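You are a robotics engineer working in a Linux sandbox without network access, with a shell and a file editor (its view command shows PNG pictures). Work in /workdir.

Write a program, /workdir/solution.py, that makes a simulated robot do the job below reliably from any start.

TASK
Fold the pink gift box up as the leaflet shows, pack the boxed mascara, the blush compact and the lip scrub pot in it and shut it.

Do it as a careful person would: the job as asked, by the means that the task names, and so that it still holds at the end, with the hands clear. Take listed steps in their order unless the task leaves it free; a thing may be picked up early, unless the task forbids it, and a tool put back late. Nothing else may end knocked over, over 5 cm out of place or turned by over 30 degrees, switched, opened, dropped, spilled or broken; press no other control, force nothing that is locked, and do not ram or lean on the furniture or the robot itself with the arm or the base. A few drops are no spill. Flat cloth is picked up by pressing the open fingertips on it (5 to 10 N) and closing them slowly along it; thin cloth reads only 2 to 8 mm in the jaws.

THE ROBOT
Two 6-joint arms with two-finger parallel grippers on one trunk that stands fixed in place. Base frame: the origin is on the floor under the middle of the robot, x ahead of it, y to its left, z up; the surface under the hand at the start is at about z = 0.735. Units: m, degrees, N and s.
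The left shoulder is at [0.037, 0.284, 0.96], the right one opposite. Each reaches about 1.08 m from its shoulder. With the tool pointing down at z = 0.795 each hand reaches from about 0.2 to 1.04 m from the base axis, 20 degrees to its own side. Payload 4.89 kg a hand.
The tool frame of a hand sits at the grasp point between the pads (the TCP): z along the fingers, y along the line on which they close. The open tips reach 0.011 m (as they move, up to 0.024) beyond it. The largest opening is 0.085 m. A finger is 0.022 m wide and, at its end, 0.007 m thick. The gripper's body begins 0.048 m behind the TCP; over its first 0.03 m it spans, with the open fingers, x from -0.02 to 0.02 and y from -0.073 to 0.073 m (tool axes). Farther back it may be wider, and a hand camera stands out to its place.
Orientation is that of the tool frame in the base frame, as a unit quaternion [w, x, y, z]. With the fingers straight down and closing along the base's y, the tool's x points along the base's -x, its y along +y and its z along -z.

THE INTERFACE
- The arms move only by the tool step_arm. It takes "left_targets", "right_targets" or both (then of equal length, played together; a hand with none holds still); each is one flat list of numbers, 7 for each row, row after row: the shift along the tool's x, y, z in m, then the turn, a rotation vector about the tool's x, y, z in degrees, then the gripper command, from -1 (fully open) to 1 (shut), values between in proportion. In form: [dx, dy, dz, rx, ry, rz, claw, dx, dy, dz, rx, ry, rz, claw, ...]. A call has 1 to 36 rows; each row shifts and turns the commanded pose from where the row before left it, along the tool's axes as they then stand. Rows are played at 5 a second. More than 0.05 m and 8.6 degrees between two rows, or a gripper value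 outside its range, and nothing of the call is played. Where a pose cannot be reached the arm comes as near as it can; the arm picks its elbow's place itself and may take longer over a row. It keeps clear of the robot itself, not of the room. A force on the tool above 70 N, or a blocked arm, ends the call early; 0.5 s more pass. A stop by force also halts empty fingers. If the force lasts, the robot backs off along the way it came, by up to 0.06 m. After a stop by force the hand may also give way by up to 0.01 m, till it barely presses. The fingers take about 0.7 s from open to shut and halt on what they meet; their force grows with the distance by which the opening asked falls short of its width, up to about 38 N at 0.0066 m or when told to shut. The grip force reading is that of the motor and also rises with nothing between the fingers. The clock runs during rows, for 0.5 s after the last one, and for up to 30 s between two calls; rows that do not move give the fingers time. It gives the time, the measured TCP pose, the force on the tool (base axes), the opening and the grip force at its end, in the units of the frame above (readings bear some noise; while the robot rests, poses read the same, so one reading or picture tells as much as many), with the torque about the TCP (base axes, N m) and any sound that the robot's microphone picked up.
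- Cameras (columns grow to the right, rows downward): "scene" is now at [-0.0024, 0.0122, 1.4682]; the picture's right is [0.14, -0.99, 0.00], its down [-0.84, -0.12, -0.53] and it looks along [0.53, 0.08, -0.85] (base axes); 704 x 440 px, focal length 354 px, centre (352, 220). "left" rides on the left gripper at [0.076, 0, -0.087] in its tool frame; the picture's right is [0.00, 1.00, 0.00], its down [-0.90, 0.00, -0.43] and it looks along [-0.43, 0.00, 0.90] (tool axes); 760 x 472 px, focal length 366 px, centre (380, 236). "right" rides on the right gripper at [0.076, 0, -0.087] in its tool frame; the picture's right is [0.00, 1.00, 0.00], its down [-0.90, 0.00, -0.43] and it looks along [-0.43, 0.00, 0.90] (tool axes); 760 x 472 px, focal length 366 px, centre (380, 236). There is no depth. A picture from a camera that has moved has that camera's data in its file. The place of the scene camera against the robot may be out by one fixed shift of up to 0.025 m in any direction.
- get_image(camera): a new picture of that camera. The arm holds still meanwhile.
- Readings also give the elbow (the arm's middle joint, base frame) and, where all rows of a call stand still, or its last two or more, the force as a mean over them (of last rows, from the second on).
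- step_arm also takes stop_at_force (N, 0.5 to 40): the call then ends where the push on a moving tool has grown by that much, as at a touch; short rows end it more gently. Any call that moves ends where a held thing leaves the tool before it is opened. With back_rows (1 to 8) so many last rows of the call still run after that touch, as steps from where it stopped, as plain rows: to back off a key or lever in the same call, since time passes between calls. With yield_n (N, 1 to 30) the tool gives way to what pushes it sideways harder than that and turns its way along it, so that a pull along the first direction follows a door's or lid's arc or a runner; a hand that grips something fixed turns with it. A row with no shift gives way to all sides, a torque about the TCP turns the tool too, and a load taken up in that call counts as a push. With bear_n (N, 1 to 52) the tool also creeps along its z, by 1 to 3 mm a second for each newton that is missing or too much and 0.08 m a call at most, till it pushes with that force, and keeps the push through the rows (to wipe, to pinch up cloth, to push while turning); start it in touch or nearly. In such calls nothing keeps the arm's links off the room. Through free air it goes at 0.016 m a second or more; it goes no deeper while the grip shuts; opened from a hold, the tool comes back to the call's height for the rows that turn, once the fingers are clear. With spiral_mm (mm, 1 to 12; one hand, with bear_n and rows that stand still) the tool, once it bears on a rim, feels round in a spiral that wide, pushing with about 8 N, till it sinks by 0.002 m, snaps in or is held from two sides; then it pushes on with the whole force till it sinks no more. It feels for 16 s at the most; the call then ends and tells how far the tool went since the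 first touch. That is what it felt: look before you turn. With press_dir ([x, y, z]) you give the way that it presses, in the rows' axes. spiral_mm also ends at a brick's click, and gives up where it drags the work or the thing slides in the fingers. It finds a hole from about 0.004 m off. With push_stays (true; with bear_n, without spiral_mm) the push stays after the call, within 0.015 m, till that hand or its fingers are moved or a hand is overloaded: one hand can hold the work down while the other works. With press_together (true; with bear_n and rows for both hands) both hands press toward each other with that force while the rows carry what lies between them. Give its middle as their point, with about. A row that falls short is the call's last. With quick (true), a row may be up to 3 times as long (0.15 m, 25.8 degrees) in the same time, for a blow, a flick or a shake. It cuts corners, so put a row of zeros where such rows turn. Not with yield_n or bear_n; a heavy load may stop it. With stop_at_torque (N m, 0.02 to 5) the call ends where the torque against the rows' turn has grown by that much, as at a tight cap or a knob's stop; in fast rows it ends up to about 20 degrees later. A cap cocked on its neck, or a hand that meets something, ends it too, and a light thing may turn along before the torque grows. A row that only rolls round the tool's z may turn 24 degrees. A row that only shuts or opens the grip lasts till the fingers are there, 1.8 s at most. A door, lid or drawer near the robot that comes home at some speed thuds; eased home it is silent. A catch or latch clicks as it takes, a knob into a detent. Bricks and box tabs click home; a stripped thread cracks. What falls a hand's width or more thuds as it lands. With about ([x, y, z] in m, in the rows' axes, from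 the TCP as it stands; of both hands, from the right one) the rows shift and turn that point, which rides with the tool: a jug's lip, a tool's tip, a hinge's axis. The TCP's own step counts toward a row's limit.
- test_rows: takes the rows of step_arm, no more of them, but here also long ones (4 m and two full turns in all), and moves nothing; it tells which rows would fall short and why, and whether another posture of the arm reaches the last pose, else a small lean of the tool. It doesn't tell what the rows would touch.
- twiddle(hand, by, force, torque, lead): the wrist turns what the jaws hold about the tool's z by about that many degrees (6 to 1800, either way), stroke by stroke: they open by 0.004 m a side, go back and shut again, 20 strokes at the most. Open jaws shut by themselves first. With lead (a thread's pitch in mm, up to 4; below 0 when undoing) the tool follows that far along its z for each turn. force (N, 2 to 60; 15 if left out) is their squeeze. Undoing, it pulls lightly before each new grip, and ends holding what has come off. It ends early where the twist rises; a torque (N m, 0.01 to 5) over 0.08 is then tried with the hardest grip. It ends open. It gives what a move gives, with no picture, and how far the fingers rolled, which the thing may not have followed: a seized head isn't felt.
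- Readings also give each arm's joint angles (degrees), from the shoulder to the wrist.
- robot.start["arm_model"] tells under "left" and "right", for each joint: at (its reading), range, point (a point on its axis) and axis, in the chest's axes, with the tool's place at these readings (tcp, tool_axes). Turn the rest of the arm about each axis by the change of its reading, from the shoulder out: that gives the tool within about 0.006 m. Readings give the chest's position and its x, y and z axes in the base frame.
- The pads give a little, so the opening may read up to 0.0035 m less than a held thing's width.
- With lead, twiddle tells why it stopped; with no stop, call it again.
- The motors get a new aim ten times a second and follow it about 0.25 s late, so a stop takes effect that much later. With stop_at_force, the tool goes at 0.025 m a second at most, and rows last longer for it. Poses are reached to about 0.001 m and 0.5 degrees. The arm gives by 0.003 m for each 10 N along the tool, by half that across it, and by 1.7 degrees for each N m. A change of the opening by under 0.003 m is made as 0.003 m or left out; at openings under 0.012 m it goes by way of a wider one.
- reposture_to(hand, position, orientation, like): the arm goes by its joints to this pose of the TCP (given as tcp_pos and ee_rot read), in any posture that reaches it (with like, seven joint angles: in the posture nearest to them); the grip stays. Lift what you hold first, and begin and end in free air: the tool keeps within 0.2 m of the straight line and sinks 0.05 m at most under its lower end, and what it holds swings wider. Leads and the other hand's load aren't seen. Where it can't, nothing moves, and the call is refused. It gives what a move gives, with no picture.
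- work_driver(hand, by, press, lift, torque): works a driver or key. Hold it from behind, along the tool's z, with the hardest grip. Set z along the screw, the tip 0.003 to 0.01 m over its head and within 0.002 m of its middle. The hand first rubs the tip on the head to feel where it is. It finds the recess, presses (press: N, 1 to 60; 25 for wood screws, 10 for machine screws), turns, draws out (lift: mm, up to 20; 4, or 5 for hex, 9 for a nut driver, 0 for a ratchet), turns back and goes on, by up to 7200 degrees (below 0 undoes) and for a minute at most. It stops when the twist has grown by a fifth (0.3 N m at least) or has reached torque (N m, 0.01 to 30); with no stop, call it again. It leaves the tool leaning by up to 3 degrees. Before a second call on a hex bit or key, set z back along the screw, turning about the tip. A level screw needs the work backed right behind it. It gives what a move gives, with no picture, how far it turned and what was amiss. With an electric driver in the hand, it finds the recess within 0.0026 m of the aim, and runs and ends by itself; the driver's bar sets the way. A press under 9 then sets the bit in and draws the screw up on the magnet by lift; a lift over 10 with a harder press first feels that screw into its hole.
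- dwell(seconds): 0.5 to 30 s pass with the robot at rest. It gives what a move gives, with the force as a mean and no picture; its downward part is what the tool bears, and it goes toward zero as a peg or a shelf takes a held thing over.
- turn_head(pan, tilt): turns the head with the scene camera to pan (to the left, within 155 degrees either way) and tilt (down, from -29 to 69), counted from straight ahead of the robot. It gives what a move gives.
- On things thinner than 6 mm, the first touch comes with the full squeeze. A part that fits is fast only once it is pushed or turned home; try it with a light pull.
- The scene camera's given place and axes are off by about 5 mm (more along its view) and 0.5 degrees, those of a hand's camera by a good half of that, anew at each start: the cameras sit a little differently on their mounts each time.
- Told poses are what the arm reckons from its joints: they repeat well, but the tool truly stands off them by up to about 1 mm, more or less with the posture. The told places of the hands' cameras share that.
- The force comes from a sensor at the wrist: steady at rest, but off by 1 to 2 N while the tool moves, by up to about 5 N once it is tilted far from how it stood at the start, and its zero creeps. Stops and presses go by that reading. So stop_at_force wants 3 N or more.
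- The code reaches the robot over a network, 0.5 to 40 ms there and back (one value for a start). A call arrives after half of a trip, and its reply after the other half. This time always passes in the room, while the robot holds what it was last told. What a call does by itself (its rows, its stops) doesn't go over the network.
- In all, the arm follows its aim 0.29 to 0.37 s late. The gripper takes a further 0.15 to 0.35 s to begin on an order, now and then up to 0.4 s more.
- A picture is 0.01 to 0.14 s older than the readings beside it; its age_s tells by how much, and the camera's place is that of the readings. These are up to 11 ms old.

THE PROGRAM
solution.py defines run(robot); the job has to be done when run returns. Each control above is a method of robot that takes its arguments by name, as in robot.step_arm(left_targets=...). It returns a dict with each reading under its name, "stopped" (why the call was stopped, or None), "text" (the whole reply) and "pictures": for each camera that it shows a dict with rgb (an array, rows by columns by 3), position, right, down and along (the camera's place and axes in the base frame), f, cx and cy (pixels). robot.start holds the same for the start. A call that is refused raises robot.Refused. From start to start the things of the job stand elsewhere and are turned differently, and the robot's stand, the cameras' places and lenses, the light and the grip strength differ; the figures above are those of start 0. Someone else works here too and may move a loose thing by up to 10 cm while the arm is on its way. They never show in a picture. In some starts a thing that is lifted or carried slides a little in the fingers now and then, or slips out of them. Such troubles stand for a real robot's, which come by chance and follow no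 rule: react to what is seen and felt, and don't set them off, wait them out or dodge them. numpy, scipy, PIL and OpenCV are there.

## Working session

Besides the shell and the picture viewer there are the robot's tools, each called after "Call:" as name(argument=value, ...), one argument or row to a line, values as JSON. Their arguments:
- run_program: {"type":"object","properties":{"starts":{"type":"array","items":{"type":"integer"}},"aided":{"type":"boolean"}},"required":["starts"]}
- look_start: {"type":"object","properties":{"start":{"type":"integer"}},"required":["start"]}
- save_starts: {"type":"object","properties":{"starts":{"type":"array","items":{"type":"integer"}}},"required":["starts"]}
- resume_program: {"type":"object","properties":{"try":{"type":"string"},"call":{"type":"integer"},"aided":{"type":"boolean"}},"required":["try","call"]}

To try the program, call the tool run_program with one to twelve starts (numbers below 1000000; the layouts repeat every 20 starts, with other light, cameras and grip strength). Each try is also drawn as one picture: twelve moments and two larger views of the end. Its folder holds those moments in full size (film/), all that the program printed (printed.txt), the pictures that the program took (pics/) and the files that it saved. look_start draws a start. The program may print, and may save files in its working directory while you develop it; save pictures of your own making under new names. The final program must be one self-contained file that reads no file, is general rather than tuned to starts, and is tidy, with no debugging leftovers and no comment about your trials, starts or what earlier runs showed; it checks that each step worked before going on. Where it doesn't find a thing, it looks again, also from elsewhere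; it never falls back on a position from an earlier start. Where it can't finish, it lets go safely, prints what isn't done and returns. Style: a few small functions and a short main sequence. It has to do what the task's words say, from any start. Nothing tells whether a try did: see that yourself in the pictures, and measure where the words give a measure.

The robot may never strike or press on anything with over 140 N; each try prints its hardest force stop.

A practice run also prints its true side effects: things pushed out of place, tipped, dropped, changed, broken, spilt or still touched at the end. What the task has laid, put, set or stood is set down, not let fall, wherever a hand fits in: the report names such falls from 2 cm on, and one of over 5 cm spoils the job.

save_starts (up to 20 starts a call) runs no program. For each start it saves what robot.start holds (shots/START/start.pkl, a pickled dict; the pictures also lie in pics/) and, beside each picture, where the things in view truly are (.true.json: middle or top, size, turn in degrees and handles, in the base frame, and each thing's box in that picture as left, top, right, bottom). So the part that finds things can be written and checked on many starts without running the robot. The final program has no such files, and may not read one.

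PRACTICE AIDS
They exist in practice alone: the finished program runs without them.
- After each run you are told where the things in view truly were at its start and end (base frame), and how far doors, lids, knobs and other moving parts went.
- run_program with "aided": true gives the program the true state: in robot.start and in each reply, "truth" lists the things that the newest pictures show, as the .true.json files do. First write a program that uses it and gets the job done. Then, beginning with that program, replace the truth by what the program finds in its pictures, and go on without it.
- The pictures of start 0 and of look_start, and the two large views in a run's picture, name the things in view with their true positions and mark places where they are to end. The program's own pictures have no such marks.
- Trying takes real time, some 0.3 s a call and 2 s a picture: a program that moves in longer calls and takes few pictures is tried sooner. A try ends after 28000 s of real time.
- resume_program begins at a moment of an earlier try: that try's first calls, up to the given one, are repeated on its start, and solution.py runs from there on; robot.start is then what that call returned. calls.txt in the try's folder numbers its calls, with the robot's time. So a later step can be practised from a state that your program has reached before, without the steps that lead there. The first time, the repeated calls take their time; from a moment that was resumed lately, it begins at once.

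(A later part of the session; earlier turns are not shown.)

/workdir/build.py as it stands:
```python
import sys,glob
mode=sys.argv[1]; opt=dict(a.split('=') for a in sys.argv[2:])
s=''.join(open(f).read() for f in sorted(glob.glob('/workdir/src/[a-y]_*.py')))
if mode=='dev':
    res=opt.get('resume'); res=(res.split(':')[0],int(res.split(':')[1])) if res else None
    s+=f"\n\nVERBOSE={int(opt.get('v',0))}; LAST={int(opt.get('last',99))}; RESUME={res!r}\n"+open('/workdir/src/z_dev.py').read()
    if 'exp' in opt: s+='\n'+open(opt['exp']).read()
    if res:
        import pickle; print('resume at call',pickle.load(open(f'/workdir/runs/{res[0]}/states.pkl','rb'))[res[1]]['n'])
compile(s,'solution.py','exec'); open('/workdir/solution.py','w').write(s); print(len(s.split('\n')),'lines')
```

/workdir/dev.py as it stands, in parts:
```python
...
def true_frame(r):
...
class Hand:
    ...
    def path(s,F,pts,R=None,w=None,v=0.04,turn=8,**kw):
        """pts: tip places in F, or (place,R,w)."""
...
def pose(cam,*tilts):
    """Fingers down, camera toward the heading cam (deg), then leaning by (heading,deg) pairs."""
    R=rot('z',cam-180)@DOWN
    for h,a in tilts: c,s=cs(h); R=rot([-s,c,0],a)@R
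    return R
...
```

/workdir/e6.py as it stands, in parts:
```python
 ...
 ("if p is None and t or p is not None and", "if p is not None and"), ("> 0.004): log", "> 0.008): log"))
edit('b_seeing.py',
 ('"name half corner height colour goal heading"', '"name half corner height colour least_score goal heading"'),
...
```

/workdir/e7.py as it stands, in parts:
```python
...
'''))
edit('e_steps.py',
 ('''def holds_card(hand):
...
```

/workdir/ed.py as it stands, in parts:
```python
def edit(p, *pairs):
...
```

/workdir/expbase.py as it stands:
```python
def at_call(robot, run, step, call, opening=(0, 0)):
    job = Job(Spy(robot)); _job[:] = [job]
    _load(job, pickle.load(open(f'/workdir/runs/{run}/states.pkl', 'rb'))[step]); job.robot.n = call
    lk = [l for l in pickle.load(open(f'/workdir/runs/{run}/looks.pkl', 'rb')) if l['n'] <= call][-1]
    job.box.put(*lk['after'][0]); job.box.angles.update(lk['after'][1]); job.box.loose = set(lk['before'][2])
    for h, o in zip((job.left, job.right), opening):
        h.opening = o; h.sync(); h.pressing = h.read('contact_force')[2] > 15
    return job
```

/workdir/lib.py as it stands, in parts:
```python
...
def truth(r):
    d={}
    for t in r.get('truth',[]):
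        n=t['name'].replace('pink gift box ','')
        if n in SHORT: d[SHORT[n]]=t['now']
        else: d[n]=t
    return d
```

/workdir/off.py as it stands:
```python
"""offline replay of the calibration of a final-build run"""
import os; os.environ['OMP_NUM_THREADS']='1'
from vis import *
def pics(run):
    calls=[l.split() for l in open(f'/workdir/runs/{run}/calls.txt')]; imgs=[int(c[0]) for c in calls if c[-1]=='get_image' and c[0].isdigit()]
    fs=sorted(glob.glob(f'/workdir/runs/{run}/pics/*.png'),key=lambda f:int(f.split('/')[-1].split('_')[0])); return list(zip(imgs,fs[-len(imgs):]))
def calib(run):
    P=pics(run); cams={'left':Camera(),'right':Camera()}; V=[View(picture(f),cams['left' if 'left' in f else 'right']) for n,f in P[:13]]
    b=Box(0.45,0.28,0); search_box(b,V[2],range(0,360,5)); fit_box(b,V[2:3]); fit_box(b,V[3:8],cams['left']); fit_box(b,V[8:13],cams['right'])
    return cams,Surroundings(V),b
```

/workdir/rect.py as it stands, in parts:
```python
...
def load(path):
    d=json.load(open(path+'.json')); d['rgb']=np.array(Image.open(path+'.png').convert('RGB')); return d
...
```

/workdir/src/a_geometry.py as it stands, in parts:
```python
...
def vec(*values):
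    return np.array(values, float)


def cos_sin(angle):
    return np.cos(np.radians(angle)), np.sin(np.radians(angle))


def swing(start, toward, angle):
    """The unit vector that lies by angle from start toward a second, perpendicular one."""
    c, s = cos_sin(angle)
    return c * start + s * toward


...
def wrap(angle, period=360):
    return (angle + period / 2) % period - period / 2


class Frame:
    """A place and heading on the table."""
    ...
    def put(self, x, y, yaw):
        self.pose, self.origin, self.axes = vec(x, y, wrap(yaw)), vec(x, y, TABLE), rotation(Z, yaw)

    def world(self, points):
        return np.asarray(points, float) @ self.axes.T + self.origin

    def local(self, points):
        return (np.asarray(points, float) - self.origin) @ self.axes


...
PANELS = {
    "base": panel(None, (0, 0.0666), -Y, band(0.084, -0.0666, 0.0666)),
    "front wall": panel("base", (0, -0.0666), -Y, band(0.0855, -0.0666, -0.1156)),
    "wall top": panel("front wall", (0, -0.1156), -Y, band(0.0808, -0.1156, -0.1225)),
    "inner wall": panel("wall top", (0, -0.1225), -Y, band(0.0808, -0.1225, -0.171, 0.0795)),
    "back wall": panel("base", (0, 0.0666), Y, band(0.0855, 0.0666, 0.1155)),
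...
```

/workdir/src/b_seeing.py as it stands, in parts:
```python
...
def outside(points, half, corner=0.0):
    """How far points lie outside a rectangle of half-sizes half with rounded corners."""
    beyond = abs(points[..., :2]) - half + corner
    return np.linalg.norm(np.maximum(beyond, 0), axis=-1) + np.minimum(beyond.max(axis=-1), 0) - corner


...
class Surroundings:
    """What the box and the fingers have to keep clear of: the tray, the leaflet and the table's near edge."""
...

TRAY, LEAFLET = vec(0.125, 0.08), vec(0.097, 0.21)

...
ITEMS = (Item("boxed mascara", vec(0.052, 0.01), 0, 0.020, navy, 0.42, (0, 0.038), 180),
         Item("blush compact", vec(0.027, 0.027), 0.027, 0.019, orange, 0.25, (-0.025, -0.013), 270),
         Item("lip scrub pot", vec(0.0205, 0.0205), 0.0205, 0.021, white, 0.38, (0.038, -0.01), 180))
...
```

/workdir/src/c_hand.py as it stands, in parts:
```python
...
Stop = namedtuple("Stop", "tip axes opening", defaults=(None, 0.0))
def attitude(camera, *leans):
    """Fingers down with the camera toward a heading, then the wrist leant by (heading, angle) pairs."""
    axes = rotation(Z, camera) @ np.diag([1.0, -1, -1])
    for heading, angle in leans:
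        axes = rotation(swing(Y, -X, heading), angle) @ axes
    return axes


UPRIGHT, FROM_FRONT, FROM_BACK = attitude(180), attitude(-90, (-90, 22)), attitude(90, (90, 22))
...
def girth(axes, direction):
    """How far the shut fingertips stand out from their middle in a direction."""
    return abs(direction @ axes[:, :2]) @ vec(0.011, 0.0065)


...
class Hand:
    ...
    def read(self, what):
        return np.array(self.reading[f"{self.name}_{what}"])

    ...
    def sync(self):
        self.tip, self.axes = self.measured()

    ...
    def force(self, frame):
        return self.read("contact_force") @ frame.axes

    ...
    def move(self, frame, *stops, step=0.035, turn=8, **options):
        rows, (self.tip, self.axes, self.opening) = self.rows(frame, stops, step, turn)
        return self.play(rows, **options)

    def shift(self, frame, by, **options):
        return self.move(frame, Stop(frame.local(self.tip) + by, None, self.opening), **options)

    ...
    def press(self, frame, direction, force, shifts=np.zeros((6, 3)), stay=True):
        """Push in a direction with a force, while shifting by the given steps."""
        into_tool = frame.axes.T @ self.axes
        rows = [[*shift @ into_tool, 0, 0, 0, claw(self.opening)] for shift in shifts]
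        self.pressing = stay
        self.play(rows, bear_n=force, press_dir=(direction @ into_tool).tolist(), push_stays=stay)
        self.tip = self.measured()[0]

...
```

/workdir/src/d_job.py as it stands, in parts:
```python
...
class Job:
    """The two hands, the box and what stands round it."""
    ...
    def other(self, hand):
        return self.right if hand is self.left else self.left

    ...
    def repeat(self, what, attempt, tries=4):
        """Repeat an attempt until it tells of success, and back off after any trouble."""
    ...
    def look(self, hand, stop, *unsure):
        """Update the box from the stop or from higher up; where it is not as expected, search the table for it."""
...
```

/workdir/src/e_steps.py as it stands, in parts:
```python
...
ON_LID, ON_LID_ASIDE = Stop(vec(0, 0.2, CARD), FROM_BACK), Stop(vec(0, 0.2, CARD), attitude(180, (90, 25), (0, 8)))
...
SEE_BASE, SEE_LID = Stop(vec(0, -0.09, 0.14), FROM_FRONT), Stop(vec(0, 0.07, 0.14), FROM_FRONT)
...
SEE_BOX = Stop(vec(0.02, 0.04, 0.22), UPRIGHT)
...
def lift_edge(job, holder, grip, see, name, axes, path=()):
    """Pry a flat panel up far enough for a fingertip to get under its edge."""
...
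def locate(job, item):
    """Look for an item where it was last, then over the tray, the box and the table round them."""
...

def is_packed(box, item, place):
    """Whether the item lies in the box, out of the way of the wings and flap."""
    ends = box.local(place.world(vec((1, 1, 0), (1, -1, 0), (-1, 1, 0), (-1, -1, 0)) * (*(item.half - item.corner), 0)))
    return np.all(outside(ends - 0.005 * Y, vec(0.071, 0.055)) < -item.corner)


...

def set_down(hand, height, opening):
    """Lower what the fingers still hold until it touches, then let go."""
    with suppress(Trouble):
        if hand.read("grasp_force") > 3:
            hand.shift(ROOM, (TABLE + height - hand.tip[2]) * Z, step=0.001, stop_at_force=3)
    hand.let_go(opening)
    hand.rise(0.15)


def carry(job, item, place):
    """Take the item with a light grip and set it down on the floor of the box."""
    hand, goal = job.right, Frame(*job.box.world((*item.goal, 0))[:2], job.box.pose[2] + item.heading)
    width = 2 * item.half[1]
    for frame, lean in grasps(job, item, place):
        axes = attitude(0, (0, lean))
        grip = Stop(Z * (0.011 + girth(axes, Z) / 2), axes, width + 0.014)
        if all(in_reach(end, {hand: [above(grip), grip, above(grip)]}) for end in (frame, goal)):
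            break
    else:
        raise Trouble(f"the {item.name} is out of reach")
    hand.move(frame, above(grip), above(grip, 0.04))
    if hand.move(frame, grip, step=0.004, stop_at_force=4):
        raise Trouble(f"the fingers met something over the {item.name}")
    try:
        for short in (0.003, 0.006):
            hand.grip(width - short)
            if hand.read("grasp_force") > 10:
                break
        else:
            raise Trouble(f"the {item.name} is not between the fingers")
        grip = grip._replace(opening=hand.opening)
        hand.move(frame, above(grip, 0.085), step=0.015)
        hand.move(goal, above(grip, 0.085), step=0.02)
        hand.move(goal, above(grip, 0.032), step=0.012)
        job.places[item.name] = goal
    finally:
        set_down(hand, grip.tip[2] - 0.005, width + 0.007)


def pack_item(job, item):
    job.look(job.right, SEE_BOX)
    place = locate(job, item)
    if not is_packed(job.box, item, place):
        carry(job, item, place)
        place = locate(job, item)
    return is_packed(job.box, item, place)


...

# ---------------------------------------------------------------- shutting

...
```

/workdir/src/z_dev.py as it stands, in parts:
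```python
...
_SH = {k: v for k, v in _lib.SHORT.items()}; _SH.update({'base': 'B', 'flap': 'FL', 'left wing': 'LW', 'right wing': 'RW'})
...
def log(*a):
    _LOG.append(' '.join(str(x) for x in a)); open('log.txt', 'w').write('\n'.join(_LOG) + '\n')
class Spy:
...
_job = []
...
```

View /workdir/v/a.png

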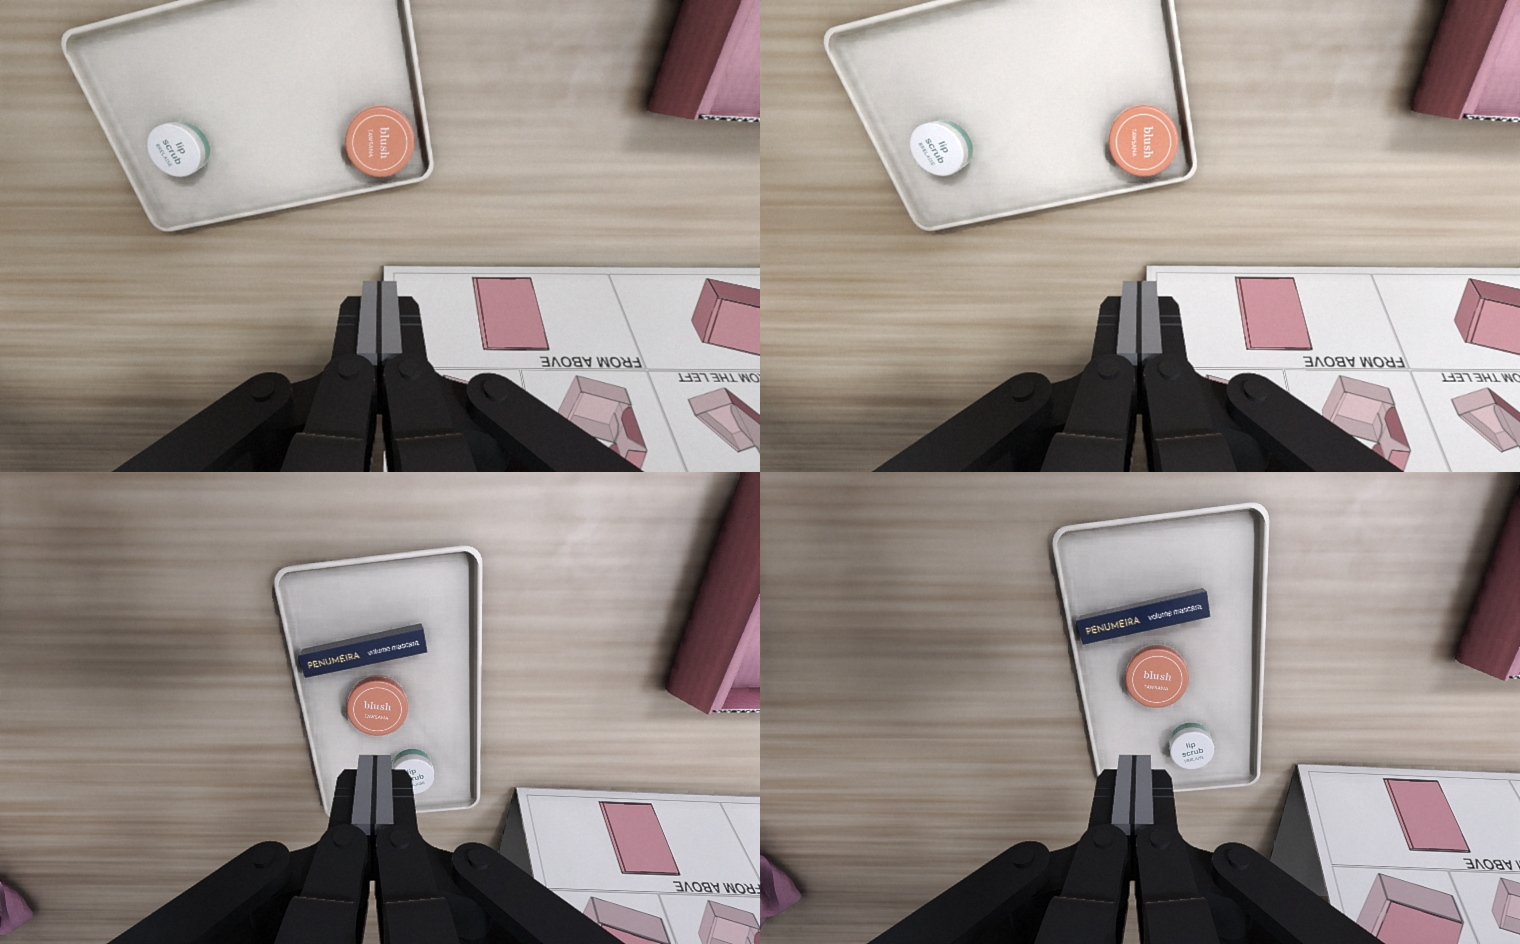

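```bash
cd /workdir; cp -r src src_bak8; cat ed.py; cat > e8.py <<'E'
from ed import edit
edit('e_steps.py',
(('def is_packed(box, item, place):','def set_down('),'''def is_packed(box, item, place, slack):
    """Whether the item lies in the box, within slack of its goal and out of the way of the wings and flap."""
    ends = box.local(place.world(vec((1, 1, 0), (1, -1, 0), (-1, 1, 0), (-1, -1, 0)) * (*(item.half - item.corner), 0)))
    inside = np.all(outside(ends - 0.005 * Y, vec(0.071, 0.055)) < -item.corner)
    return inside and np.linalg.norm(box.local(place.origin)[:2] - item.goal) < slack


def grasps(job, item, place):
    """Ways to take the item, best first: its frame, turned as the fingers meet it, and their stop in that frame."""
    pads = vec(*[(x, side * (item.half[1] + y), 0) for x in (-0.011, 0, 0.011) for y in (0.008, 0.016) for side in (-1, 1)])

    def cost(way):
        yaw, along, height, lean = way
        tips = Frame(*place.pose[:2], yaw).world(pads + along * X)
        gaps = [outside(job.places[other.name].local(tips), other.half, other.corner) for other in ITEMS if other is not item]
        gaps.append(abs(outside(job.box.local(tips), vec(0.084, 0.063))) - 0.01)
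        over_rim = height - abs(lean) / 10000 > RIM
        if not over_rim:
            gaps.append(abs(outside(job.around.tray.local(tips), TRAY)) - 0.002)
        return 20000 * max(0, 0.008 - np.min(gaps)) + abs(wrap(yaw - 200)) + 10 * abs(lean) + 2000 * abs(along) + 60 * (height > RIM)
    yaws = range(0, 360, 15) if item.corner else (place.pose[2], place.pose[2] + 180)
    alongs = [0] if item.corner else np.linspace(-0.04, 0.04, 9)
    for yaw, along, height, lean in sorted(product(yaws, alongs, (0.011, RIM + 0.0015), (0, 12, -12, 22, -22)), key=cost):
        axes = attitude(0, (0, lean))
        yield Frame(*place.pose[:2], yaw), Stop(vec(along, 0, height + 0.011 * abs(cos_sin(lean)[1])), axes, 2 * item.half[1] + 0.014)


'''),
('''    for frame, lean in grasps(job, item, place):
        axes = attitude(0, (0, lean))
        grip = Stop(Z * (0.011 + girth(axes, Z) / 2), axes, width + 0.014)
''','''    for frame, grip in grasps(job, item, place):
'''),
(('def pack_item(job, item):','# ---------------------------------------------------------------- shutting'),'''def pack_item(job, item, slack):
    def attempt():
        job.look(job.right, SEE_BOX)
        place = locate(job, item)
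        if not is_packed(job.box, item, place, slack):
            carry(job, item, place)
            place = locate(job, item)
        return is_packed(job.box, item, place, slack)
    job.repeat(f"packing the {item.name}", attempt)


def pack(job):
    """Pack the items in their order; one that is hemmed in gets a second turn once the others are out of its way."""
    left_over = []
    for item in ITEMS:
        try:
            pack_item(job, item, 0.012)
        except Trouble:
            left_over.append(item)
    for item in left_over:
        pack_item(job, item, np.inf)


'''))
edit('b_seeing.py',('TRAY, LEAFLET = vec(0.125, 0.08), vec(0.097, 0.21)','TRAY, RIM, LEAFLET = vec(0.125, 0.08), 0.016, vec(0.097, 0.21)'))
E
python e8.py; sed -n '/^def is_packed/,/^def carry/p' src/e_steps.py; cat vis.py
```

```text
def edit(p, *pairs):
    p='/workdir/src/'+p; s=open(p).read()
    for a,b in pairs:
        if isinstance(a,tuple):
            i=s.index(a[0]); j=s.index(a[1],i) if a[1] else len(s); s=s[:i]+b+s[j:]
        else:
            assert s.count(a)==1,(p,a,s.count(a)); s=s.replace(a,b)
    open(p,'w').write(s)
def is_packed(box, item, place, slack):
    """Whether the item lies in the box, within slack of its goal and out of the way of the wings and flap."""
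    ends = box.local(place.world(vec((1, 1, 0), (1, -1, 0), (-1, 1, 0), (-1, -1, 0)) * (*(item.half - item.corner), 0)))
    inside = np.all(outside(ends - 0.005 * Y, vec(0.071, 0.055)) < -item.corner)
    return inside and np.linalg.norm(box.local(place.origin)[:2] - item.goal) < slack


def grasps(job, item, place):
    """Ways to take the item, best first: its frame, turned as the fingers meet it, and their stop in that frame."""
    pads = vec(*[(x, side * (item.half[1] + y), 0) for x in (-0.011, 0, 0.011) for y in (0.008, 0.016) for side in (-1, 1)])

    def cost(way):
        yaw, along, height, lean = way
        tips = Frame(*place.pose[:2], yaw).world(pads + along * X)
        gaps = [outside(job.places[other.name].local(tips), other.half, other.corner) for other in ITEMS if other is not item]
        gaps.append(abs(outside(job.box.local(tips), vec(0.084, 0.063))) - 0.01)
        over_rim = height - abs(lean) / 10000 > RIM
        if not over_rim:
            gaps.append(abs(outside(job.around.tray.local(tips), TRAY)) - 0.002)
        return 20000 * max(0, 0.008 - np.min(gaps)) + abs(wrap(yaw - 200)) + 10 * abs(lean) + 2000 * abs(along) + 60 * (height > RIM)
    yaws = range(0, 360, 15) if item.corner else (place.pose[2], place.pose[2] + 180)
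    alongs = [0] if item.corner else np.linspace(-0.04, 0.04, 9)
    for yaw, along, height, lean in sorted(product(yaws, alongs, (0.011, RIM + 0.0015), (0, 12, -12, 22, -22)), key=cost):
        axes = attitude(0, (0, lean))
        yield Frame(*place.pose[:2], yaw), Stop(vec(along, 0, height + 0.011 * abs(cos_sin(lean)[1])), axes, 2 * item.half[1] + 0.014)


def set_down(hand, height, opening):
    """Lower what the fingers still hold until it touches, then let go."""
    with suppress(Trouble):
        if hand.read("grasp_force") > 3:
            hand.shift(ROOM, (TABLE + height - hand.tip[2]) * Z, step=0.001, stop_at_force=3)
    hand.let_go(opening)
    hand.rise(0.15)


def carry(job, item, place):
import pickle,numpy as np,cv2,sys,time,glob
for f in sorted(glob.glob('/workdir/src/[ab]_*.py')): exec(open(f).read())
from dev import true_frame
from mos import mos
def draw(pic,view,box,reach=4):
    im=pic['rgb'].copy(); e,p,o=outline_points(view,box); d=pink_edges(view,p,o,reach)
    for q,k in zip(p,d):
        cv2.circle(im,tuple(np.int32(q*16)),20,(0,255,0) if abs(k)<1.5 else (255,160,0) if np.isfinite(k) else (255,0,0),-1,cv2.LINE_AA,4)
    return im
import json
from PIL import Image
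def picture(path):
    j=json.load(open(path[:-4]+'.json')); j['rgb']=np.array(Image.open(path).convert('RGB')); return j
def looks(run):
    """pairs each logged look with its last picture"""
    L=pickle.load(open(f'/workdir/runs/{run}/looks.pkl','rb')); return L
def look_pics(run):
    """each look with the pictures that it took (first one first)"""
    L=looks(run); fs=sorted(glob.glob(f'/workdir/runs/{run}/pics/*.png'),key=lambda f:int(f.split('/')[-1].split('_')[0])); fs=[f for f in fs if 'scene' not in f]
    pos=[np.array(json.load(open(f[:-4]+'.json'))['position']) for f in fs]; k=0
    for l in L:
        l['files']=[]
        for j in range(k,len(fs)):
            if l['hand'] in fs[j] and l['eye'] is not None and np.linalg.norm(pos[j]-l['eye'])<1e-6:
                l['files']=[f for f in fs[max(k,j-3):j+1] if l['hand'] in f]; l['last']=fs[j]; k=j+1; break
    return L
def setup(l,f):
    cam=Camera(); cam.mount=l['mount']; cam.table_colour=l['colour']; pic=picture(f)
    b=Box(*l['before'][0],l['before'][1]); b.loose=set(l['before'][2]); return pic,View(pic,cam),b
def drawc(pic,view,box):
    im=pic['rgb'].copy(); e,p,o=outline_points(view,box); d=pink_edges(view,p,o,6); inner=p-5*o
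    shown=((view.sample(view.light,inner)>0.3)|(view.sample(view.pink,inner)>0.1))&(view.sample(view.past_fingers,p)>0)
    for q,k,s in zip(p,d,shown): cv2.circle(im,tuple(np.int32(q*16)),26,(80,80,255) if not s else (0,255,0) if abs(k)<3 else (255,0,0),-1,cv2.LINE_AA,4)
    return im
```

```bash
cd /workdir; cat > e9.py <<'E'
from ed import edit
edit('e_steps.py',
('''        over_rim = height - abs(lean) / 10000 > RIM
        if not over_rim:
''','''        if height < RIM:
'''),
('height + 0.011 * abs(cos_sin(lean)[1])','height + girth(axes, Z) / 2'))
E
python e9.py
cat > mkstate.py <<'E'
import sys
from off import *
for run in sys.argv[1:]:
    cams,a,b=calib(run)
    pickle.dump(dict(mounts=[(cams[h].mount,cams[h].table_colour) for h in ('left','right')],around=(a.tray.pose,a.leaflet.pose,a.edge)),open(f'runs/{run}/calib.pkl','wb'))
    print(run,b.pose.round(3),a.tray.pose.round(3),a.leaflet.pose.round(3),a.edge,[c.mount.round(3) for c in cams.values()])
E
python mkstate.py 068_start122 068_start129 068_start128 068_start139; python - <<'E'
import sys; sys.path.insert(0,'/workdir')
from off import pics
for r in ('068_start128','068_start139'):
    print(r,[(n,f.split('/')[-1][:-4]) for n,f in pics(r)[-26:]])
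E
cat lib.py | head -60; sed -n 1,200p dev.py | grep -n "def true_frame" -A14
```

```text
068_start122 [ 0.511  0.13  -1.205] [  0.456  -0.144 162.   ] [ 0.825  0.159 14.   ] 0.24600000000000014 [array([-0.001,  0.   ,  0.004, -0.219, -0.303,  0.084]), array([-0.001, -0.001, -0.001, -0.429, -0.171,  0.311])]
068_start129 [  0.46    0.259 150.511] [ 0.418 -0.206 75.   ] [0.729 0.096 0.   ] 0.1940000000000001 [array([-0.001, -0.001,  0.003, -0.54 ,  0.136,  0.386]), array([ 0.001,  0.003, -0.009,  0.056,  0.341, -0.056])]
068_start128 [  0.479   0.229 -28.6  ] [  0.562  -0.15  102.   ] [0.803 0.154 0.   ] 0.24800000000000014 [array([-0.   ,  0.001,  0.001, -0.234, -0.324,  0.163]), array([ 0.001, -0.001,  0.001,  0.425, -0.173, -0.125])]
068_start139 [ 0.431  0.112 10.36 ] [ 0.522 -0.15   6.   ] [ 0.727  0.189 -2.   ] 0.1960000000000001 [array([-0.002, -0.003, -0.005,  0.103,  0.306, -0.18 ]), array([ 0.003, -0.004, -0.005, -0.086, -0.31 , -0.332])]
068_start128 [(385, '434_right'), (395, '444_right'), (398, '447_right'), (420, '470_right'), (426, '476_right'), (440, '491_right'), (443, '494_right'), (453, '505_right'), (460, '512_left'), (466, '518_left'), (484, '537_right'), (487, '540_right'), (490, '543_right'), (502, '556_right'), (505, '559_right'), (521, '575_right'), (524, '578_right'), (527, '582_right'), (540, '595_right'), (543, '598_right'), (551, '606_right'), (554, '609_right'), (562, '618_right'), (565, '621_right'), (573, '629_right'), (576, '632_right')]
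068_start139 [(356, '402_left'), (372, '419_left'), (382, '430_left'), (390, '438_right'), (396, '444_right'), (410, '459_right'), (413, '462_right'), (423, '473_right'), (426, '476_right'), (440, '490_right'), (443, '493_right'), (453, '504_right'), (460, '511_left'), (466, '517_left'), (484, '537_right'), (487, '540_right'), (490, '543_right'), (493, '546_right'), (501, '554_right'), (504, '557_right'), (512, '566_right'), (515, '569_right'), (523, '577_right'), (526, '580_right'), (534, '589_right'), (537, '592_right')]
import numpy as np, json, pickle
from scipy.spatial.transform import Rotation as Rot
from PIL import Image
np.set_printoptions(precision=4,suppress=True,linewidth=200)
def quat2R(q): return Rot.from_quat([q[1],q[2],q[3],q[0]]).as_matrix()
def R2quat(R):
    q=Rot.from_matrix(R).as_quat(); return [q[3],q[0],q[1],q[2]]
def rot(axis,deg):
    a=np.array({'x':[1,0,0],'y':[0,1,0],'z':[0,0,1]}[axis] if isinstance(axis,str) else axis,float)
    return Rot.from_rotvec(a/np.linalg.norm(a)*np.radians(deg)).as_matrix()
DOWN=np.diag([-1.,1,-1])
def claw(w): return float(np.clip(1-2*w/0.085,-1,1))
class Bot:
    def __init__(s,robot):
        s.r=robot; s.last=robot.start
        s.p={h:np.array(s.last[h+'_tcp_pos']) for h in('left','right')}
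        s.R={h:quat2R(s.last[h+'_ee_rot']) for h in('left','right')}
        s.g={h:claw(s.last[h+'_gripper_width']) for h in('left','right')}
    def go(s,h,p=None,R=None,g=None,v=0.04,w=7,n=1,**kw):
        p0,R0=s.p[h],s.R[h]
        p=p0 if p is None else np.array(p,float); R=R0 if R is None else R; g=s.g[h] if g is None else g
        rv=Rot.from_matrix(R0.T@R).as_rotvec()
        N=max(n,int(np.ceil(np.linalg.norm(p-p0)/v)),int(np.ceil(np.degrees(np.linalg.norm(rv))/w)))
        rows=[];Rc=R0
        for i in range(N):
            rows.append(list(Rc.T@(p-p0)/N)+list(np.degrees(rv/N))+[g]); Rc=Rc@Rot.from_rotvec(rv/N).as_matrix()
        for i in range(0,N,36):
            s.last=s.r.step_arm(**{h+'_targets':[float(x) for r in rows[i:i+36] for x in r]},**kw)
            if s.last['stopped']: print('  !',s.last['stopped'][8:100]); break
        s.g[h]=g
        if s.last['stopped']:
            s.p[h]=np.array(s.last[h+'_tcp_pos']); s.R[h]=quat2R(s.last[h+'_ee_rot'])
        else: s.p[h],s.R[h]=p,R
        return s.last

SHORT={'right side':'RS','left side':'LS','right front ear':'RFE','left front ear':'LFE','right back ear':'RBE','left back ear':'LBE','front wall':'FW','wall top':'WT','inner wall':'IW','back wall':'BW','lid':'LID','lid flap':'FL','right lid wing':'RW','left lid wing':'LW'}
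def tr(r,tag=''):
    s=''
    for t in r.get('truth',[]):
        n=t['name'].replace('pink gift box ','')
        if n in SHORT: s+=f" {SHORT[n]}={t['now']:.0f}"
        if n=='pink gift box': s=f" box={t['centre']},{t['yaw']},t{t['tilt']}"+s
    print(f"[{tag}]",s)
def st(r,h):
    return f"{h[0]} p={r[h+'_tcp_pos']} F={r[h+'_contact_force']} w={r[h+'_gripper_width']} {'STOP' if r['stopped'] else ''}"
def extra(r):
    import re
    return [l for l in r['text'].split('\n') if not re.match(r'(left_|right_|chest|head pan|clock|left joints|right joints|stop)',l)] or ''
def truth(r):
    d={}
    for t in r.get('truth',[]):
        n=t['name'].replace('pink gift box ','')
        if n in SHORT: d[SHORT[n]]=t['now']
        else: d[n]=t
    return d
16:def true_frame(r):
17-    A=[];B=[]
18-    T={t['name'].replace('pink gift box ',''):t for t in r['truth']}
19-    b=T['pink gift box']; A.append((0,0)); B.append(b['centre'][:2])
20-    for n,q in PIV.items():
21-        if n in T: A.append(q); B.append(T[n]['pivot'][:2])
22-    for n,q in FLAT.items():
23-        if n in T and 'now' in T[n] and abs(T[n]['centre'][2]-0.7365)<0.001: A.append(q); B.append(T[n]['centre'][:2])
24-    A=np.array(A)@[1,1j];B=np.array(B)@[1,1j]
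25-    z=np.sum(np.conj(A-A.mean())*(B-B.mean()))+0.01*np.exp(1j*np.radians(b['yaw'])); z/=abs(z); o=B.mean()-z*A.mean()
26-    return Frame((o.real,o.imag),np.degrees(np.angle(z)))
27-class Hand:
28-    def __init__(s,robot,name,log):
29-        s.r=robot; s.n=name; s.log=log; s.sync(robot.start); s.w=float(np.clip(robot.start[name+'_gripper_width'],0,0.085))
30-        if s.w>0.084: s.w=0.085
```

```bash
cd /workdir; cat >> expbase.py <<'E'

def from_final(robot, run, call, loose=()):
    job = Job(Spy(robot)); _job[:] = [job]; d = pickle.load(open(f'/workdir/runs/{run}/calib.pkl', 'rb')); job.robot.n = call
    job.around = a = Surroundings.__new__(Surroundings); a.tray, a.leaflet, a.edge = Frame(*d['around'][0]), Frame(*d['around'][1]), d['around'][2]
    job.places = {item.name: a.tray for item in ITEMS}
    for h, m in zip((job.left, job.right), d['mounts']):
        h.camera.mount, h.camera.table_colour = m; h.opening = 0 if h.read('gripper_width') < 0.002 else float(h.read('gripper_width')); h.sync(); h.pressing = h.read('contact_force')[2] > 15
    if not job.robot.truth or 'pink gift box' not in _lib.truth({'truth': job.robot.truth}): job.robot.get_image(camera='scene')
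    t = _lib.truth({'truth': job.robot.truth}); F = _dev.true_frame({'truth': job.robot.truth}); job.box.put(*F.o[:2], F.yaw)
    job.box.angles.update({k: float(t[v]) for k, v in _SH.items() if v in t and k in PANELS}); job.box.loose = set(loose)
    log('state', job.box.pose.round(3), {k: round(v) for k, v in job.box.angles.items()})
    return job
E
sed -n 455,530p runs/068_start122/calls.txt | awk '{printf "%s %s %s| ", $1,$2,substr($4,1,4)} END {print ""}'
cat > exp.py <<'E'
exec(open('/workdir/expbase.py').read())
def run(robot):
    job = from_final(robot, '068_start122', 468, ('flap', 'left wing', 'back wall', 'lid'))
    try: lift_edge(job, job.left, ON_LID, SEE_LID, 'right wing', FROM_FRONT)
    except Exception: log(traceback.format_exc()[-600:])
E
python build.py dev v=1 exp=exp.py
```

```text
455 758.6 step| 456 759.8 step| 457 761.0 step| 458 762.0 step| 459 763.2 step| 460 764.0 step| 461 765.0 dwel| 462 765.0 get_| 463 765.5 test| 464 766.9 step| 465 768.7 step| 466 769.5 step| 467 770.5 dwel| 468 770.5 get_| 469 771.0 test| 470 773.4 step| 471 775.8 step| 472 777.4 step| 473 778.5 step| 474 779.9 step| 475 781.3 step| 476 782.9 step| 477 784.3 step| 478 786.2 step| 479 787.3 dwel| 480 787.3 get_| 481 789.5 step| 482 790.5 dwel| 483 790.5 get_| 484 791.0 test| 485 793.4 step| 486 796.2 step| 487 797.8 step| 488 798.9 step| 489 800.3 step| 490 801.7 step| 491 803.3 step| 492 804.5 step| 493 806.5 step| 494 807.5 dwel| 495 807.5 get_| 496 809.8 step| 497 810.8 dwel| 498 810.8 get_| 499 811.4 test| 500 813.8 step| 501 816.5 step| 502 818.0 step| 503 819.2 step| 504 820.6 step| 505 822.0 step| 506 823.6 step| 507 824.9 step| 508 826.9 step| 509 827.9 dwel| 510 827.9 get_| 511 830.5 step| 512 831.5 dwel| 513 831.5 get_| 514 832.0 test| 515 834.4 step| 516 836.9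 step| 517 838.5 step| 518 839.7 step| 519 841.1 step| 520 842.7 step| 521 844.3 step| 522 845.5 step| 523 848.1 step| 524 849.1 dwel| 525 849.1 get_| 526 851.4 step| 527 852.6 step| 528 853.4 step| 529 855.0 step| 530 855.8 step| 
1402 lines
```

Call:
resume_program(
  try="068_start122",
  call=468,
  aided=true,
)

```text
start 122: the program ran to its end; ended at 853 s after 63 calls; force stops 0; side effects: gift lid is still touched; picture: runs/069_start122/film.png
truly, at the start (base frame, m): pink gift box middle [0.513, 0.132, 0.736], turned -1.0 degrees; boxed mascara middle [0.381, -0.121, 0.749], turned 78.0 degrees; pink gift box inside top [0.513, 0.133, 0.738], turned -1.0 degrees; blush compact middle [0.451, -0.154, 0.748], turned 61.0 degrees; lip scrub pot middle [0.529, -0.151, 0.749], turned 82.0 degrees; pink gift box right back ear middle [0.623, 0.22, 0.736], turned to 0.0 degrees (shut 90.0, open 0.0); pink gift box back wall middle [0.515, 0.223, 0.736], turned to -0.0 degrees (shut 90.0, open 0.0); pink gift box right lid wing middle [0.614, 0.31, 0.736], turned to 0.0 degrees (shut 90.0, open 0.0); pink gift box lid middle [0.517, 0.309, 0.736], turned to -0.0 degrees (shut 90.0, open 0.0); pink gift box right side middle [0.622, 0.13, 0.736], turned to -0.0 degrees (shut 90.0, open 0.0); gift box leaflet middle [0.825, 0.152, 0.868], turned -75.0 degrees; pink gift box lid flap middle [0.518, 0.39, 0.736], turned to 0.0 degrees (shut 90.0, open 0.0); pink gift box left back ear middle [0.406, 0.225, 0.736], turned to 0.0 degrees (shut 90.0, open 0.0); pink gift box left lid wing middle [0.419, 0.314, 0.736], turned to 0.0 degrees (shut 90.0, open 0.0); pink gift box right front ear middle [0.62, 0.037, 0.736], turned to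 -0.0 degrees (shut 90.0, open 0.0); pink gift box left side middle [0.404, 0.134, 0.736], turned to -0.0 degrees (shut 90.0, open 0.0)
truly, at the end (base frame, m): pink gift box middle [0.503, 0.184, 0.743], turned -1.0 degrees; boxed mascara middle [0.381, -0.121, 0.749], turned 78.0 degrees; pink gift box inside top [0.503, 0.186, 0.744], turned -1.0 degrees; blush compact middle [0.451, -0.154, 0.748], turned 61.0 degrees; lip scrub pot middle [0.529, -0.151, 0.749], turned 82.0 degrees; pink gift box lid flap middle [0.509, 0.426, 0.756], turned to 79.0 degrees (shut 90.0, open 0.0); pink gift box lid middle [0.507, 0.361, 0.736], turned to -0.0 degrees (shut 90.0, open 0.0); pink gift box left lid wing middle [0.43, 0.366, 0.755], turned to 97.4 degrees (shut 90.0, open 0.0); pink gift box right lid wing middle [0.605, 0.361, 0.737], turned to 1.2 degrees (shut 90.0, open 0.0); pink gift box back wall middle [0.505, 0.275, 0.736], turned to 5.2 degrees (shut 90.0, open 0.0); pink gift box left back ear middle [0.448, 0.25, 0.761], turned to 91.4 degrees (shut 90.0, open 0.0); pink gift box right back ear middle [0.56, 0.248, 0.76], turned to 89.7 degrees (shut 90.0, open 0.0); pink gift box wall top middle [0.501, 0.125, 0.797], turned to 90.4 degrees (shut 90.0, open 0.0); pink gift box left side middle [0.419, 0.188, 0.767], turned to 90.0 degrees (shut 90.0, open 0.0); pink gift box right side middle [0.586, 0.184, 0.767], turned to 91.5 degrees (shut 90.0, open 0.0); pink gift box inner wall middle [0.501, 0.127, 0.773], turned to 88.8 degrees (shut 90.0, open 0.0)
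truly, parts that move: pink gift box right back ear turns from 90 (shut) to 0 (open) degrees: 0 at the start, -77.5 to 153.1 on the way, 89.7 at the end; pink gift box back wall turns from 90 (shut) to 0 (open) degrees: -0 at the start, -0 to 7.7 on the way, 5.2 at the end; pink gift box right lid wing turns from 90 (shut) to 0 (open) degrees: 0 at the start, 0 to 14.2 on the way, 1.2 at the end; pink gift box lid turns from 90 (shut) to 0 (open) degrees: -0 at the start, -0.9 to 7.9 on the way, -0 at the end; pink gift box right side turns from 90 (shut) to 0 (open) degrees: -0 at the start, -0 to 160.5 on the way, 91.5 at the end; pink gift box lid flap turns from 90 (shut) to 0 (open) degrees: 0 at the start, -2.5 to 134.1 on the way, 79 at the end; pink gift box left back ear turns from 90 (shut) to 0 (open) degrees: 0 at the start, -75.6 to 156.1 on the way, 91.4 at the end; pink gift box left lid wing turns from 90 (shut) to 0 (open) degrees: 0 at the start, 0 to 163.8 on the way, 97.4 at the end
```

```bash
cd /workdir; cut -c1-170 runs/069_start122/log.txt | head -80
```

```text
state [ 0.503  0.184 -1.246] {'base': 0, 'front wall': 0, 'wall top': 90, 'inner wall': 89, 'back wall': 5, 'lid': 0, 'flap': 79, 'left side': 90, 'left front ear': 0, 'l
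      #469 r move [ -0.4  69.4 140. ] F[-1.9  1.1  0.5] w0.0 g35.5 RS=92 LS=90 RBE=90 LBE=91 WT=90 IW=89 BW=5 FL=79 LW=97
      #470 r wait [ -0.5  69.4 139.9] F[-1.7  1.2  0.6] w0.0 g35.1 
 #471 772s look r  (0.501,0.181,-1.3) a=0.95/236 err(-1.6,-3.2,-0.1) BW=4/5 B=5 FL=76/79 LW=97/97 LID=1/-0
      #473 r move [131.7 191.1   8.1] F[-2.   1.2  0.8] w0.0 g35.6 RFE=90
      #474 r move [132.6 190.3   4. ] F[-2.   2.   2.7] w0.0 g35.5 
      #475 r move [128.1 191.1   4.1] F[-0.6  0.4  1.9] w0.0 g35.8 
      #476 r press [126.1 190.7   5.3] F[11.2  3.7  1.2] w0.0 g35.4 RW=2
      #477 r press [124.9 190.7  12.8] F[12.4  4.4 -0.3] w0.0 g35.1 RW=13
      #478 r press [113.4 190.9  19.3] F[-1.5  1.5  0.4] w0.0 g35.8 RW=0
      #479 r press [ 87.6 190.6  16. ] F[-1.7  1.2  0.8] w0.0 g35.6 
      #480 r move [113.  190.5  16.3] F[-2.1  1.2  0.3] w0.0 g35.0 
      #481 r move [112.6 190.8 109.3] F[-2.   1.2  0.2] w0.0 g35.4 
      #482 r move [  0.3  70.2 139.7] F[-1.9  1.8  0.7] w0.0 g35.2 
      #483 r wait [ -0.   70.2 139.5] F[-1.7  1.5  0.7] w0.0 g35.7 
 #484 790s look r right wing (0.501,0.180,-1.4) a=0.96/234 err(-1.4,-3.4,-0.1) BW=3/5 B=4 FL=74/79 LW=97/97 LID=1/-0 RW=0/0
      #485 r move [  0.3  70.  139.9] F[-2.   1.2  0.4] w0.0 g35.5 
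      #486 r wait [  0.3  70.1 140. ] F[-1.9  1.2  0.6] w0.0 g35.8 
 #487 793s look r  (0.501,0.180,-1.4) a=0.95/235 err(-1.5,-3.4,-0.1) BW=4/5 B=4 FL=74/79 LW=97/97 LID=1/-0 RW=0/0
      #489 r move [132.4 188.9   7.7] F[-1.7  1.6  0.8] w0.0 g34.9 
      #490 r move [132.2 188.3   3.7] F[-1.3  1.6  1.7] w0.0 g35.2 
      #491 r move [128.4 188.9   4. ] F[-1.1  0.3  2.4] w0.0 g35.5 
      #492 r press [126.  188.5   5.9] F[12.   2.4  1.3] w0.0 g35.5 RW=3
      #493 r press [124.5 188.7  13.5] F[12.5  4.   0.6] w0.0 g35.1 RW=14
      #494 r press [112.5 189.1  18.9] F[-1.4  1.2  0.6] w0.0 g35.3 RW=1
      #495 r move [137.4 188.9  18.9] F[-2.1  1.4  0.1] w0.0 g35.1 
      #496 r move [136.9 189.1 110.5] F[-1.8  1.1  0.1] w0.0 g35.7 
      #497 r move [ -0.7  71.  139.2] F[-1.8  1.4  0.6] w0.0 g35.7 
      #498 r wait [ -0.4  71.4 139.5] F[-2.   1.5  0.9] w0.0 g34.9 
 #499 810s look r right wing (0.501,0.181,-1.4) a=0.95/237 err(-1.6,-3.3,-0.1) BW=3/5 B=5 FL=73/79 LW=97/97 LID=2/-0 RW=2/1
      #500 r move [ -0.   69.9 140.2] F[-2.1  1.6  0.5] w0.0 g34.9 
      #501 r wait [ -0.   69.9 140.2] F[-2.2  1.8  0.6] w0.0 g35.4 
 #502 814s look r  (0.501,0.180,-1.4) a=0.95/237 err(-1.8,-3.4,-0.2) BW=3/5 B=5 FL=73/79 LW=97/97 LID=2/-0 RW=2/1
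      #504 r move [131.1 189.5   6.8] F[-1.7  1.5  0.6] w0.0 g34.7 
      #505 r move [130.9 189.3   3.8] F[-1.1  2.1  2.2] w0.0 g34.7 
      #506 r move [127.5 189.2   4. ] F[0.9 0.4 2.4] w0.0 g35.0 
      #507 r press [126.3 189.    4.6] F[12.1  4.5  1.7] w0.0 g35.3 
      #508 r press [124.4 189.2  13.2] F[12.   3.2  0.7] w0.0 g35.0 RW=14
      #509 r press [114.6 189.4  20.2] F[-1.4  1.6  0.2] w0.0 g35.2 RW=1
      #510 r press [ 89.3 189.3  16. ] F[-1.2  1.2  0.4] w0.0 g35.0 
      #511 r move [114.3 189.3  15.9] F[-1.9  1.   0.6] w0.0 g35.6 
      #512 r move [114.5 188.7 109.1] F[-1.8  1.4  0.3] w0.0 g35.6 
      #513 r move [  0.2  69.5 139.7] F[-1.6  1.4  0.5] w0.0 g34.6 
      #514 r wait [  0.   69.4 140. ] F[-1.5  1.7  0.6] w0.0 g34.9 
 #515 832s look r right wing (0.501,0.181,-1.4) a=0.95/232 err(-1.8,-3.2,-0.2) BW=3/5 B=5 FL=73/79 LW=97/97 LID=2/-0 RW=3/1
      #516 r move [  0.4  69.9 139.5] F[-1.9  1.4  0.5] w0.0 g34.9 
      #517 r wait [  0.4  69.9 139.5] F[-1.5  1.4  0.4] w0.0 g35.5 
 #518 835s look r  (0.501,0.181,-1.5) a=0.97/236 err(-1.7,-3.1,-0.2) BW=2/5 B=4 FL=72/79 LW=97/97 LID=2/-0 RW=2/1
      #520 r move [131.3 190.4   8.5] F[-1.9  1.5  0.9] w0.0 g35.6 
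      #521 r move [130.8 190.4   4.1] F[-2.2  1.3  1.7] w0.0 g35.3 
      #522 r move [127.7 190.6   4. ] F[0.1 2.2 2.3] w0.0 g35.7 
      #523 r press [126.2 190.6   5.1] F[11.8  4.3  1.3] w0.0 g35.2 RW=3
      #524 r press [124.  190.5  13. ] F[10.6  3.8 -0.1] w0.0 g35.6 RW=14
      #525 r press [113.7 190.6  19.9] F[-2.3  1.2  0.9] w0.0 g35.3 RW=1
      #526 r press [ 87.7 191.   15.9] F[-1.5  1.4  0.4] w0.0 g34.9 
      #527 r move [113.  190.7  16.1] F[-2.7  1.2  0.7] w0.0 g35.9 
      #528 r move [113.  190.1 109.8] F[-1.6  1.1  0.3] w0.0 g35.5 
      #529 r move [ -0.3  71.3 139.8] F[-2.1  1.1  0.5] w0.0 g35.6 
      #530 r wait [ -0.5  71.5 140.1] F[-1.8  1.3  0.2] w0.0 g35.3 
 #531 854s look r right wing (0.501,0.181,-1.5) a=0.93/237 err(-1.8,-3.1,-0.2) BW=1/5 B=5 FL=72/79 LW=97/97 LID=4/-0 RW=4/1
Traceback (most recent call last):
  File "solution.py", line 1400, in run
    try: lift_edge(job, job.left, ON_LID, SEE_LID, 'right wing', FROM_FRONT)
         ~~~~~~~~~^^^^^^^^^^^^^^^^^^^^^^^^^^^^^^^^^^^^^^^^^^^^^^^^^^^^^^^^^^
  File "solution.py", line 911, in lift_edge
    job.repeat(f"lifting the {name}", attempt)
    ~~~~~~~~~~^^^^^^^^^^^^^^^^^^^^^^^^^^^^^^^^
  File "solution.py", line 642, in repeat
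    raise Trouble(f"{what} did not work")
<run_path>.Trouble: lifting the right wing did not work
```

```bash
cd /workdir; cat > exp.py <<'E'
exec(open('/workdir/expbase.py').read())
def engage(hand, box, hinge, out, length, axes, force=13):
    edge = hinge + out * (length + 0.0115)
    hand.move(box, Stop(edge + 0.1 * Z, axes), Stop(edge + 0.008 * Z))
    hand.move(box, Stop(edge - 0.003 * Z), step=0.0007, stop_at_force=3)
    hand.shift(box, -0.004 * out - 0.0003 * Z, step=0.001)
    for _ in range(2):
        hand.press(box, -out, force, np.zeros((3, 3)))
def run(robot):
    job = from_final(robot, '068_start122', 468, ('flap', 'left wing', 'back wall', 'lid'))
    hand, box, part = job.right, job.box, PANELS['right wing']; out, length = part.out, part.length
    job.look(hand, SEE_LID)
    engage(hand, box, part.hinge, out, length, FROM_FRONT)
    for angle in range(0, 30, 2):
        arc = [length * swing(out, Z, angle + 1 * k) for k in range(3)]
        hand.press(box, -swing(out, Z, angle), 13, np.diff(arc, axis=0))
        t = _lib.truth({'truth': job.robot.truth}); log('        ', angle + 2, t['RW'], t['LID'], t['BW'], hand.read('moment'))
        if hand.force(box)[0] < 4: break
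E
python build.py dev v=1 exp=exp.py
```

```text
1415 lines
```

Call:
resume_program(
  try="068_start122",
  call=468,
  aided=true,
)

```text
start 122: the program ran to its end; ended at 789 s after 15 calls; force stops 0; side effects: gift lid is still touched; picture: runs/070_start122/film.png
truly, at the start (base frame, m): pink gift box middle [0.513, 0.132, 0.736], turned -1.0 degrees; boxed mascara middle [0.381, -0.121, 0.749], turned 78.0 degrees; pink gift box inside top [0.513, 0.133, 0.738], turned -1.0 degrees; blush compact middle [0.451, -0.154, 0.748], turned 61.0 degrees; lip scrub pot middle [0.529, -0.151, 0.749], turned 82.0 degrees; pink gift box right back ear middle [0.623, 0.22, 0.736], turned to 0.0 degrees (shut 90.0, open 0.0); pink gift box back wall middle [0.515, 0.223, 0.736], turned to -0.0 degrees (shut 90.0, open 0.0); pink gift box right lid wing middle [0.614, 0.31, 0.736], turned to 0.0 degrees (shut 90.0, open 0.0); pink gift box lid middle [0.517, 0.309, 0.736], turned to -0.0 degrees (shut 90.0, open 0.0); pink gift box right side middle [0.622, 0.13, 0.736], turned to -0.0 degrees (shut 90.0, open 0.0); gift box leaflet middle [0.825, 0.152, 0.868], turned -75.0 degrees; pink gift box lid flap middle [0.518, 0.39, 0.736], turned to 0.0 degrees (shut 90.0, open 0.0); pink gift box left back ear middle [0.406, 0.225, 0.736], turned to 0.0 degrees (shut 90.0, open 0.0); pink gift box left lid wing middle [0.419, 0.314, 0.736], turned to 0.0 degrees (shut 90.0, open 0.0); pink gift box right front ear middle [0.62, 0.037, 0.736], turned to -0.0 degrees (shut 90.0, open 0.0); pink gift box left side middle [0.404, 0.134, 0.736], turned to -0.0 degrees (shut 90.0, open 0.0)
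truly, at the end (base frame, m): pink gift box middle [0.502, 0.184, 0.743], turned -1.0 degrees; pink gift box inside top [0.503, 0.186, 0.744], turned -1.0 degrees; pink gift box lid flap middle [0.508, 0.426, 0.756], turned to 79.0 degrees (shut 90.0, open 0.0); pink gift box right lid wing middle [0.605, 0.361, 0.736], turned to 0.1 degrees (shut 90.0, open 0.0); pink gift box lid middle [0.507, 0.361, 0.736], turned to -0.0 degrees (shut 90.0, open 0.0); pink gift box left lid wing middle [0.43, 0.365, 0.755], turned to 97.4 degrees (shut 90.0, open 0.0); pink gift box back wall middle [0.505, 0.275, 0.736], turned to 5.2 degrees (shut 90.0, open 0.0); pink gift box right back ear middle [0.56, 0.248, 0.76], turned to 89.7 degrees (shut 90.0, open 0.0); pink gift box left back ear middle [0.448, 0.25, 0.761], turned to 91.4 degrees (shut 90.0, open 0.0); pink gift box right side middle [0.586, 0.184, 0.767], turned to 91.5 degrees (shut 90.0, open 0.0); pink gift box left side middle [0.419, 0.188, 0.767], turned to 90.0 degrees (shut 90.0, open 0.0); pink gift box inner wall middle [0.501, 0.127, 0.773], turned to 88.8 degrees (shut 90.0, open 0.0); pink gift box wall top middle [0.501, 0.125, 0.797], turned to 90.4 degrees (shut 90.0, open 0.0); pink gift box front wall middle [0.501, 0.119, 0.773], turned to 89.4 degrees (shut 90.0, open 0.0); gift box leaflet middle [0.825, 0.152, 0.868], turned -75.0 degrees
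truly, parts that move: pink gift box right back ear turns from 90 (shut) to 0 (open) degrees: 0 at the start, 0 to 89.7 on the way, 89.7 at the end; pink gift box back wall turns from 90 (shut) to 0 (open) degrees: -0 at the start, -0 to 5.2 on the way, 5.2 at the end; pink gift box right lid wing turns from 90 (shut) to 0 (open) degrees: 0 at the start, 0 to 14 on the way, 0.1 at the end; pink gift box lid turns from 90 (shut) to 0 (open) degrees: -0 at the start, -0 to -0 on the way, -0 at the end; pink gift box right side turns from 90 (shut) to 0 (open) degrees: -0 at the start, -0 to 91.5 on the way, 91.5 at the end; pink gift box lid flap turns from 90 (shut) to 0 (open) degrees: 0 at the start, 0 to 79 on the way, 79 at the end; pink gift box left back ear turns from 90 (shut) to 0 (open) degrees: 0 at the start, 0 to 91.4 on the way, 91.4 at the end; pink gift box left lid wing turns from 90 (shut) to 0 (open) degrees: 0 at the start, 0 to 97.4 on the way, 97.4 at the end
```

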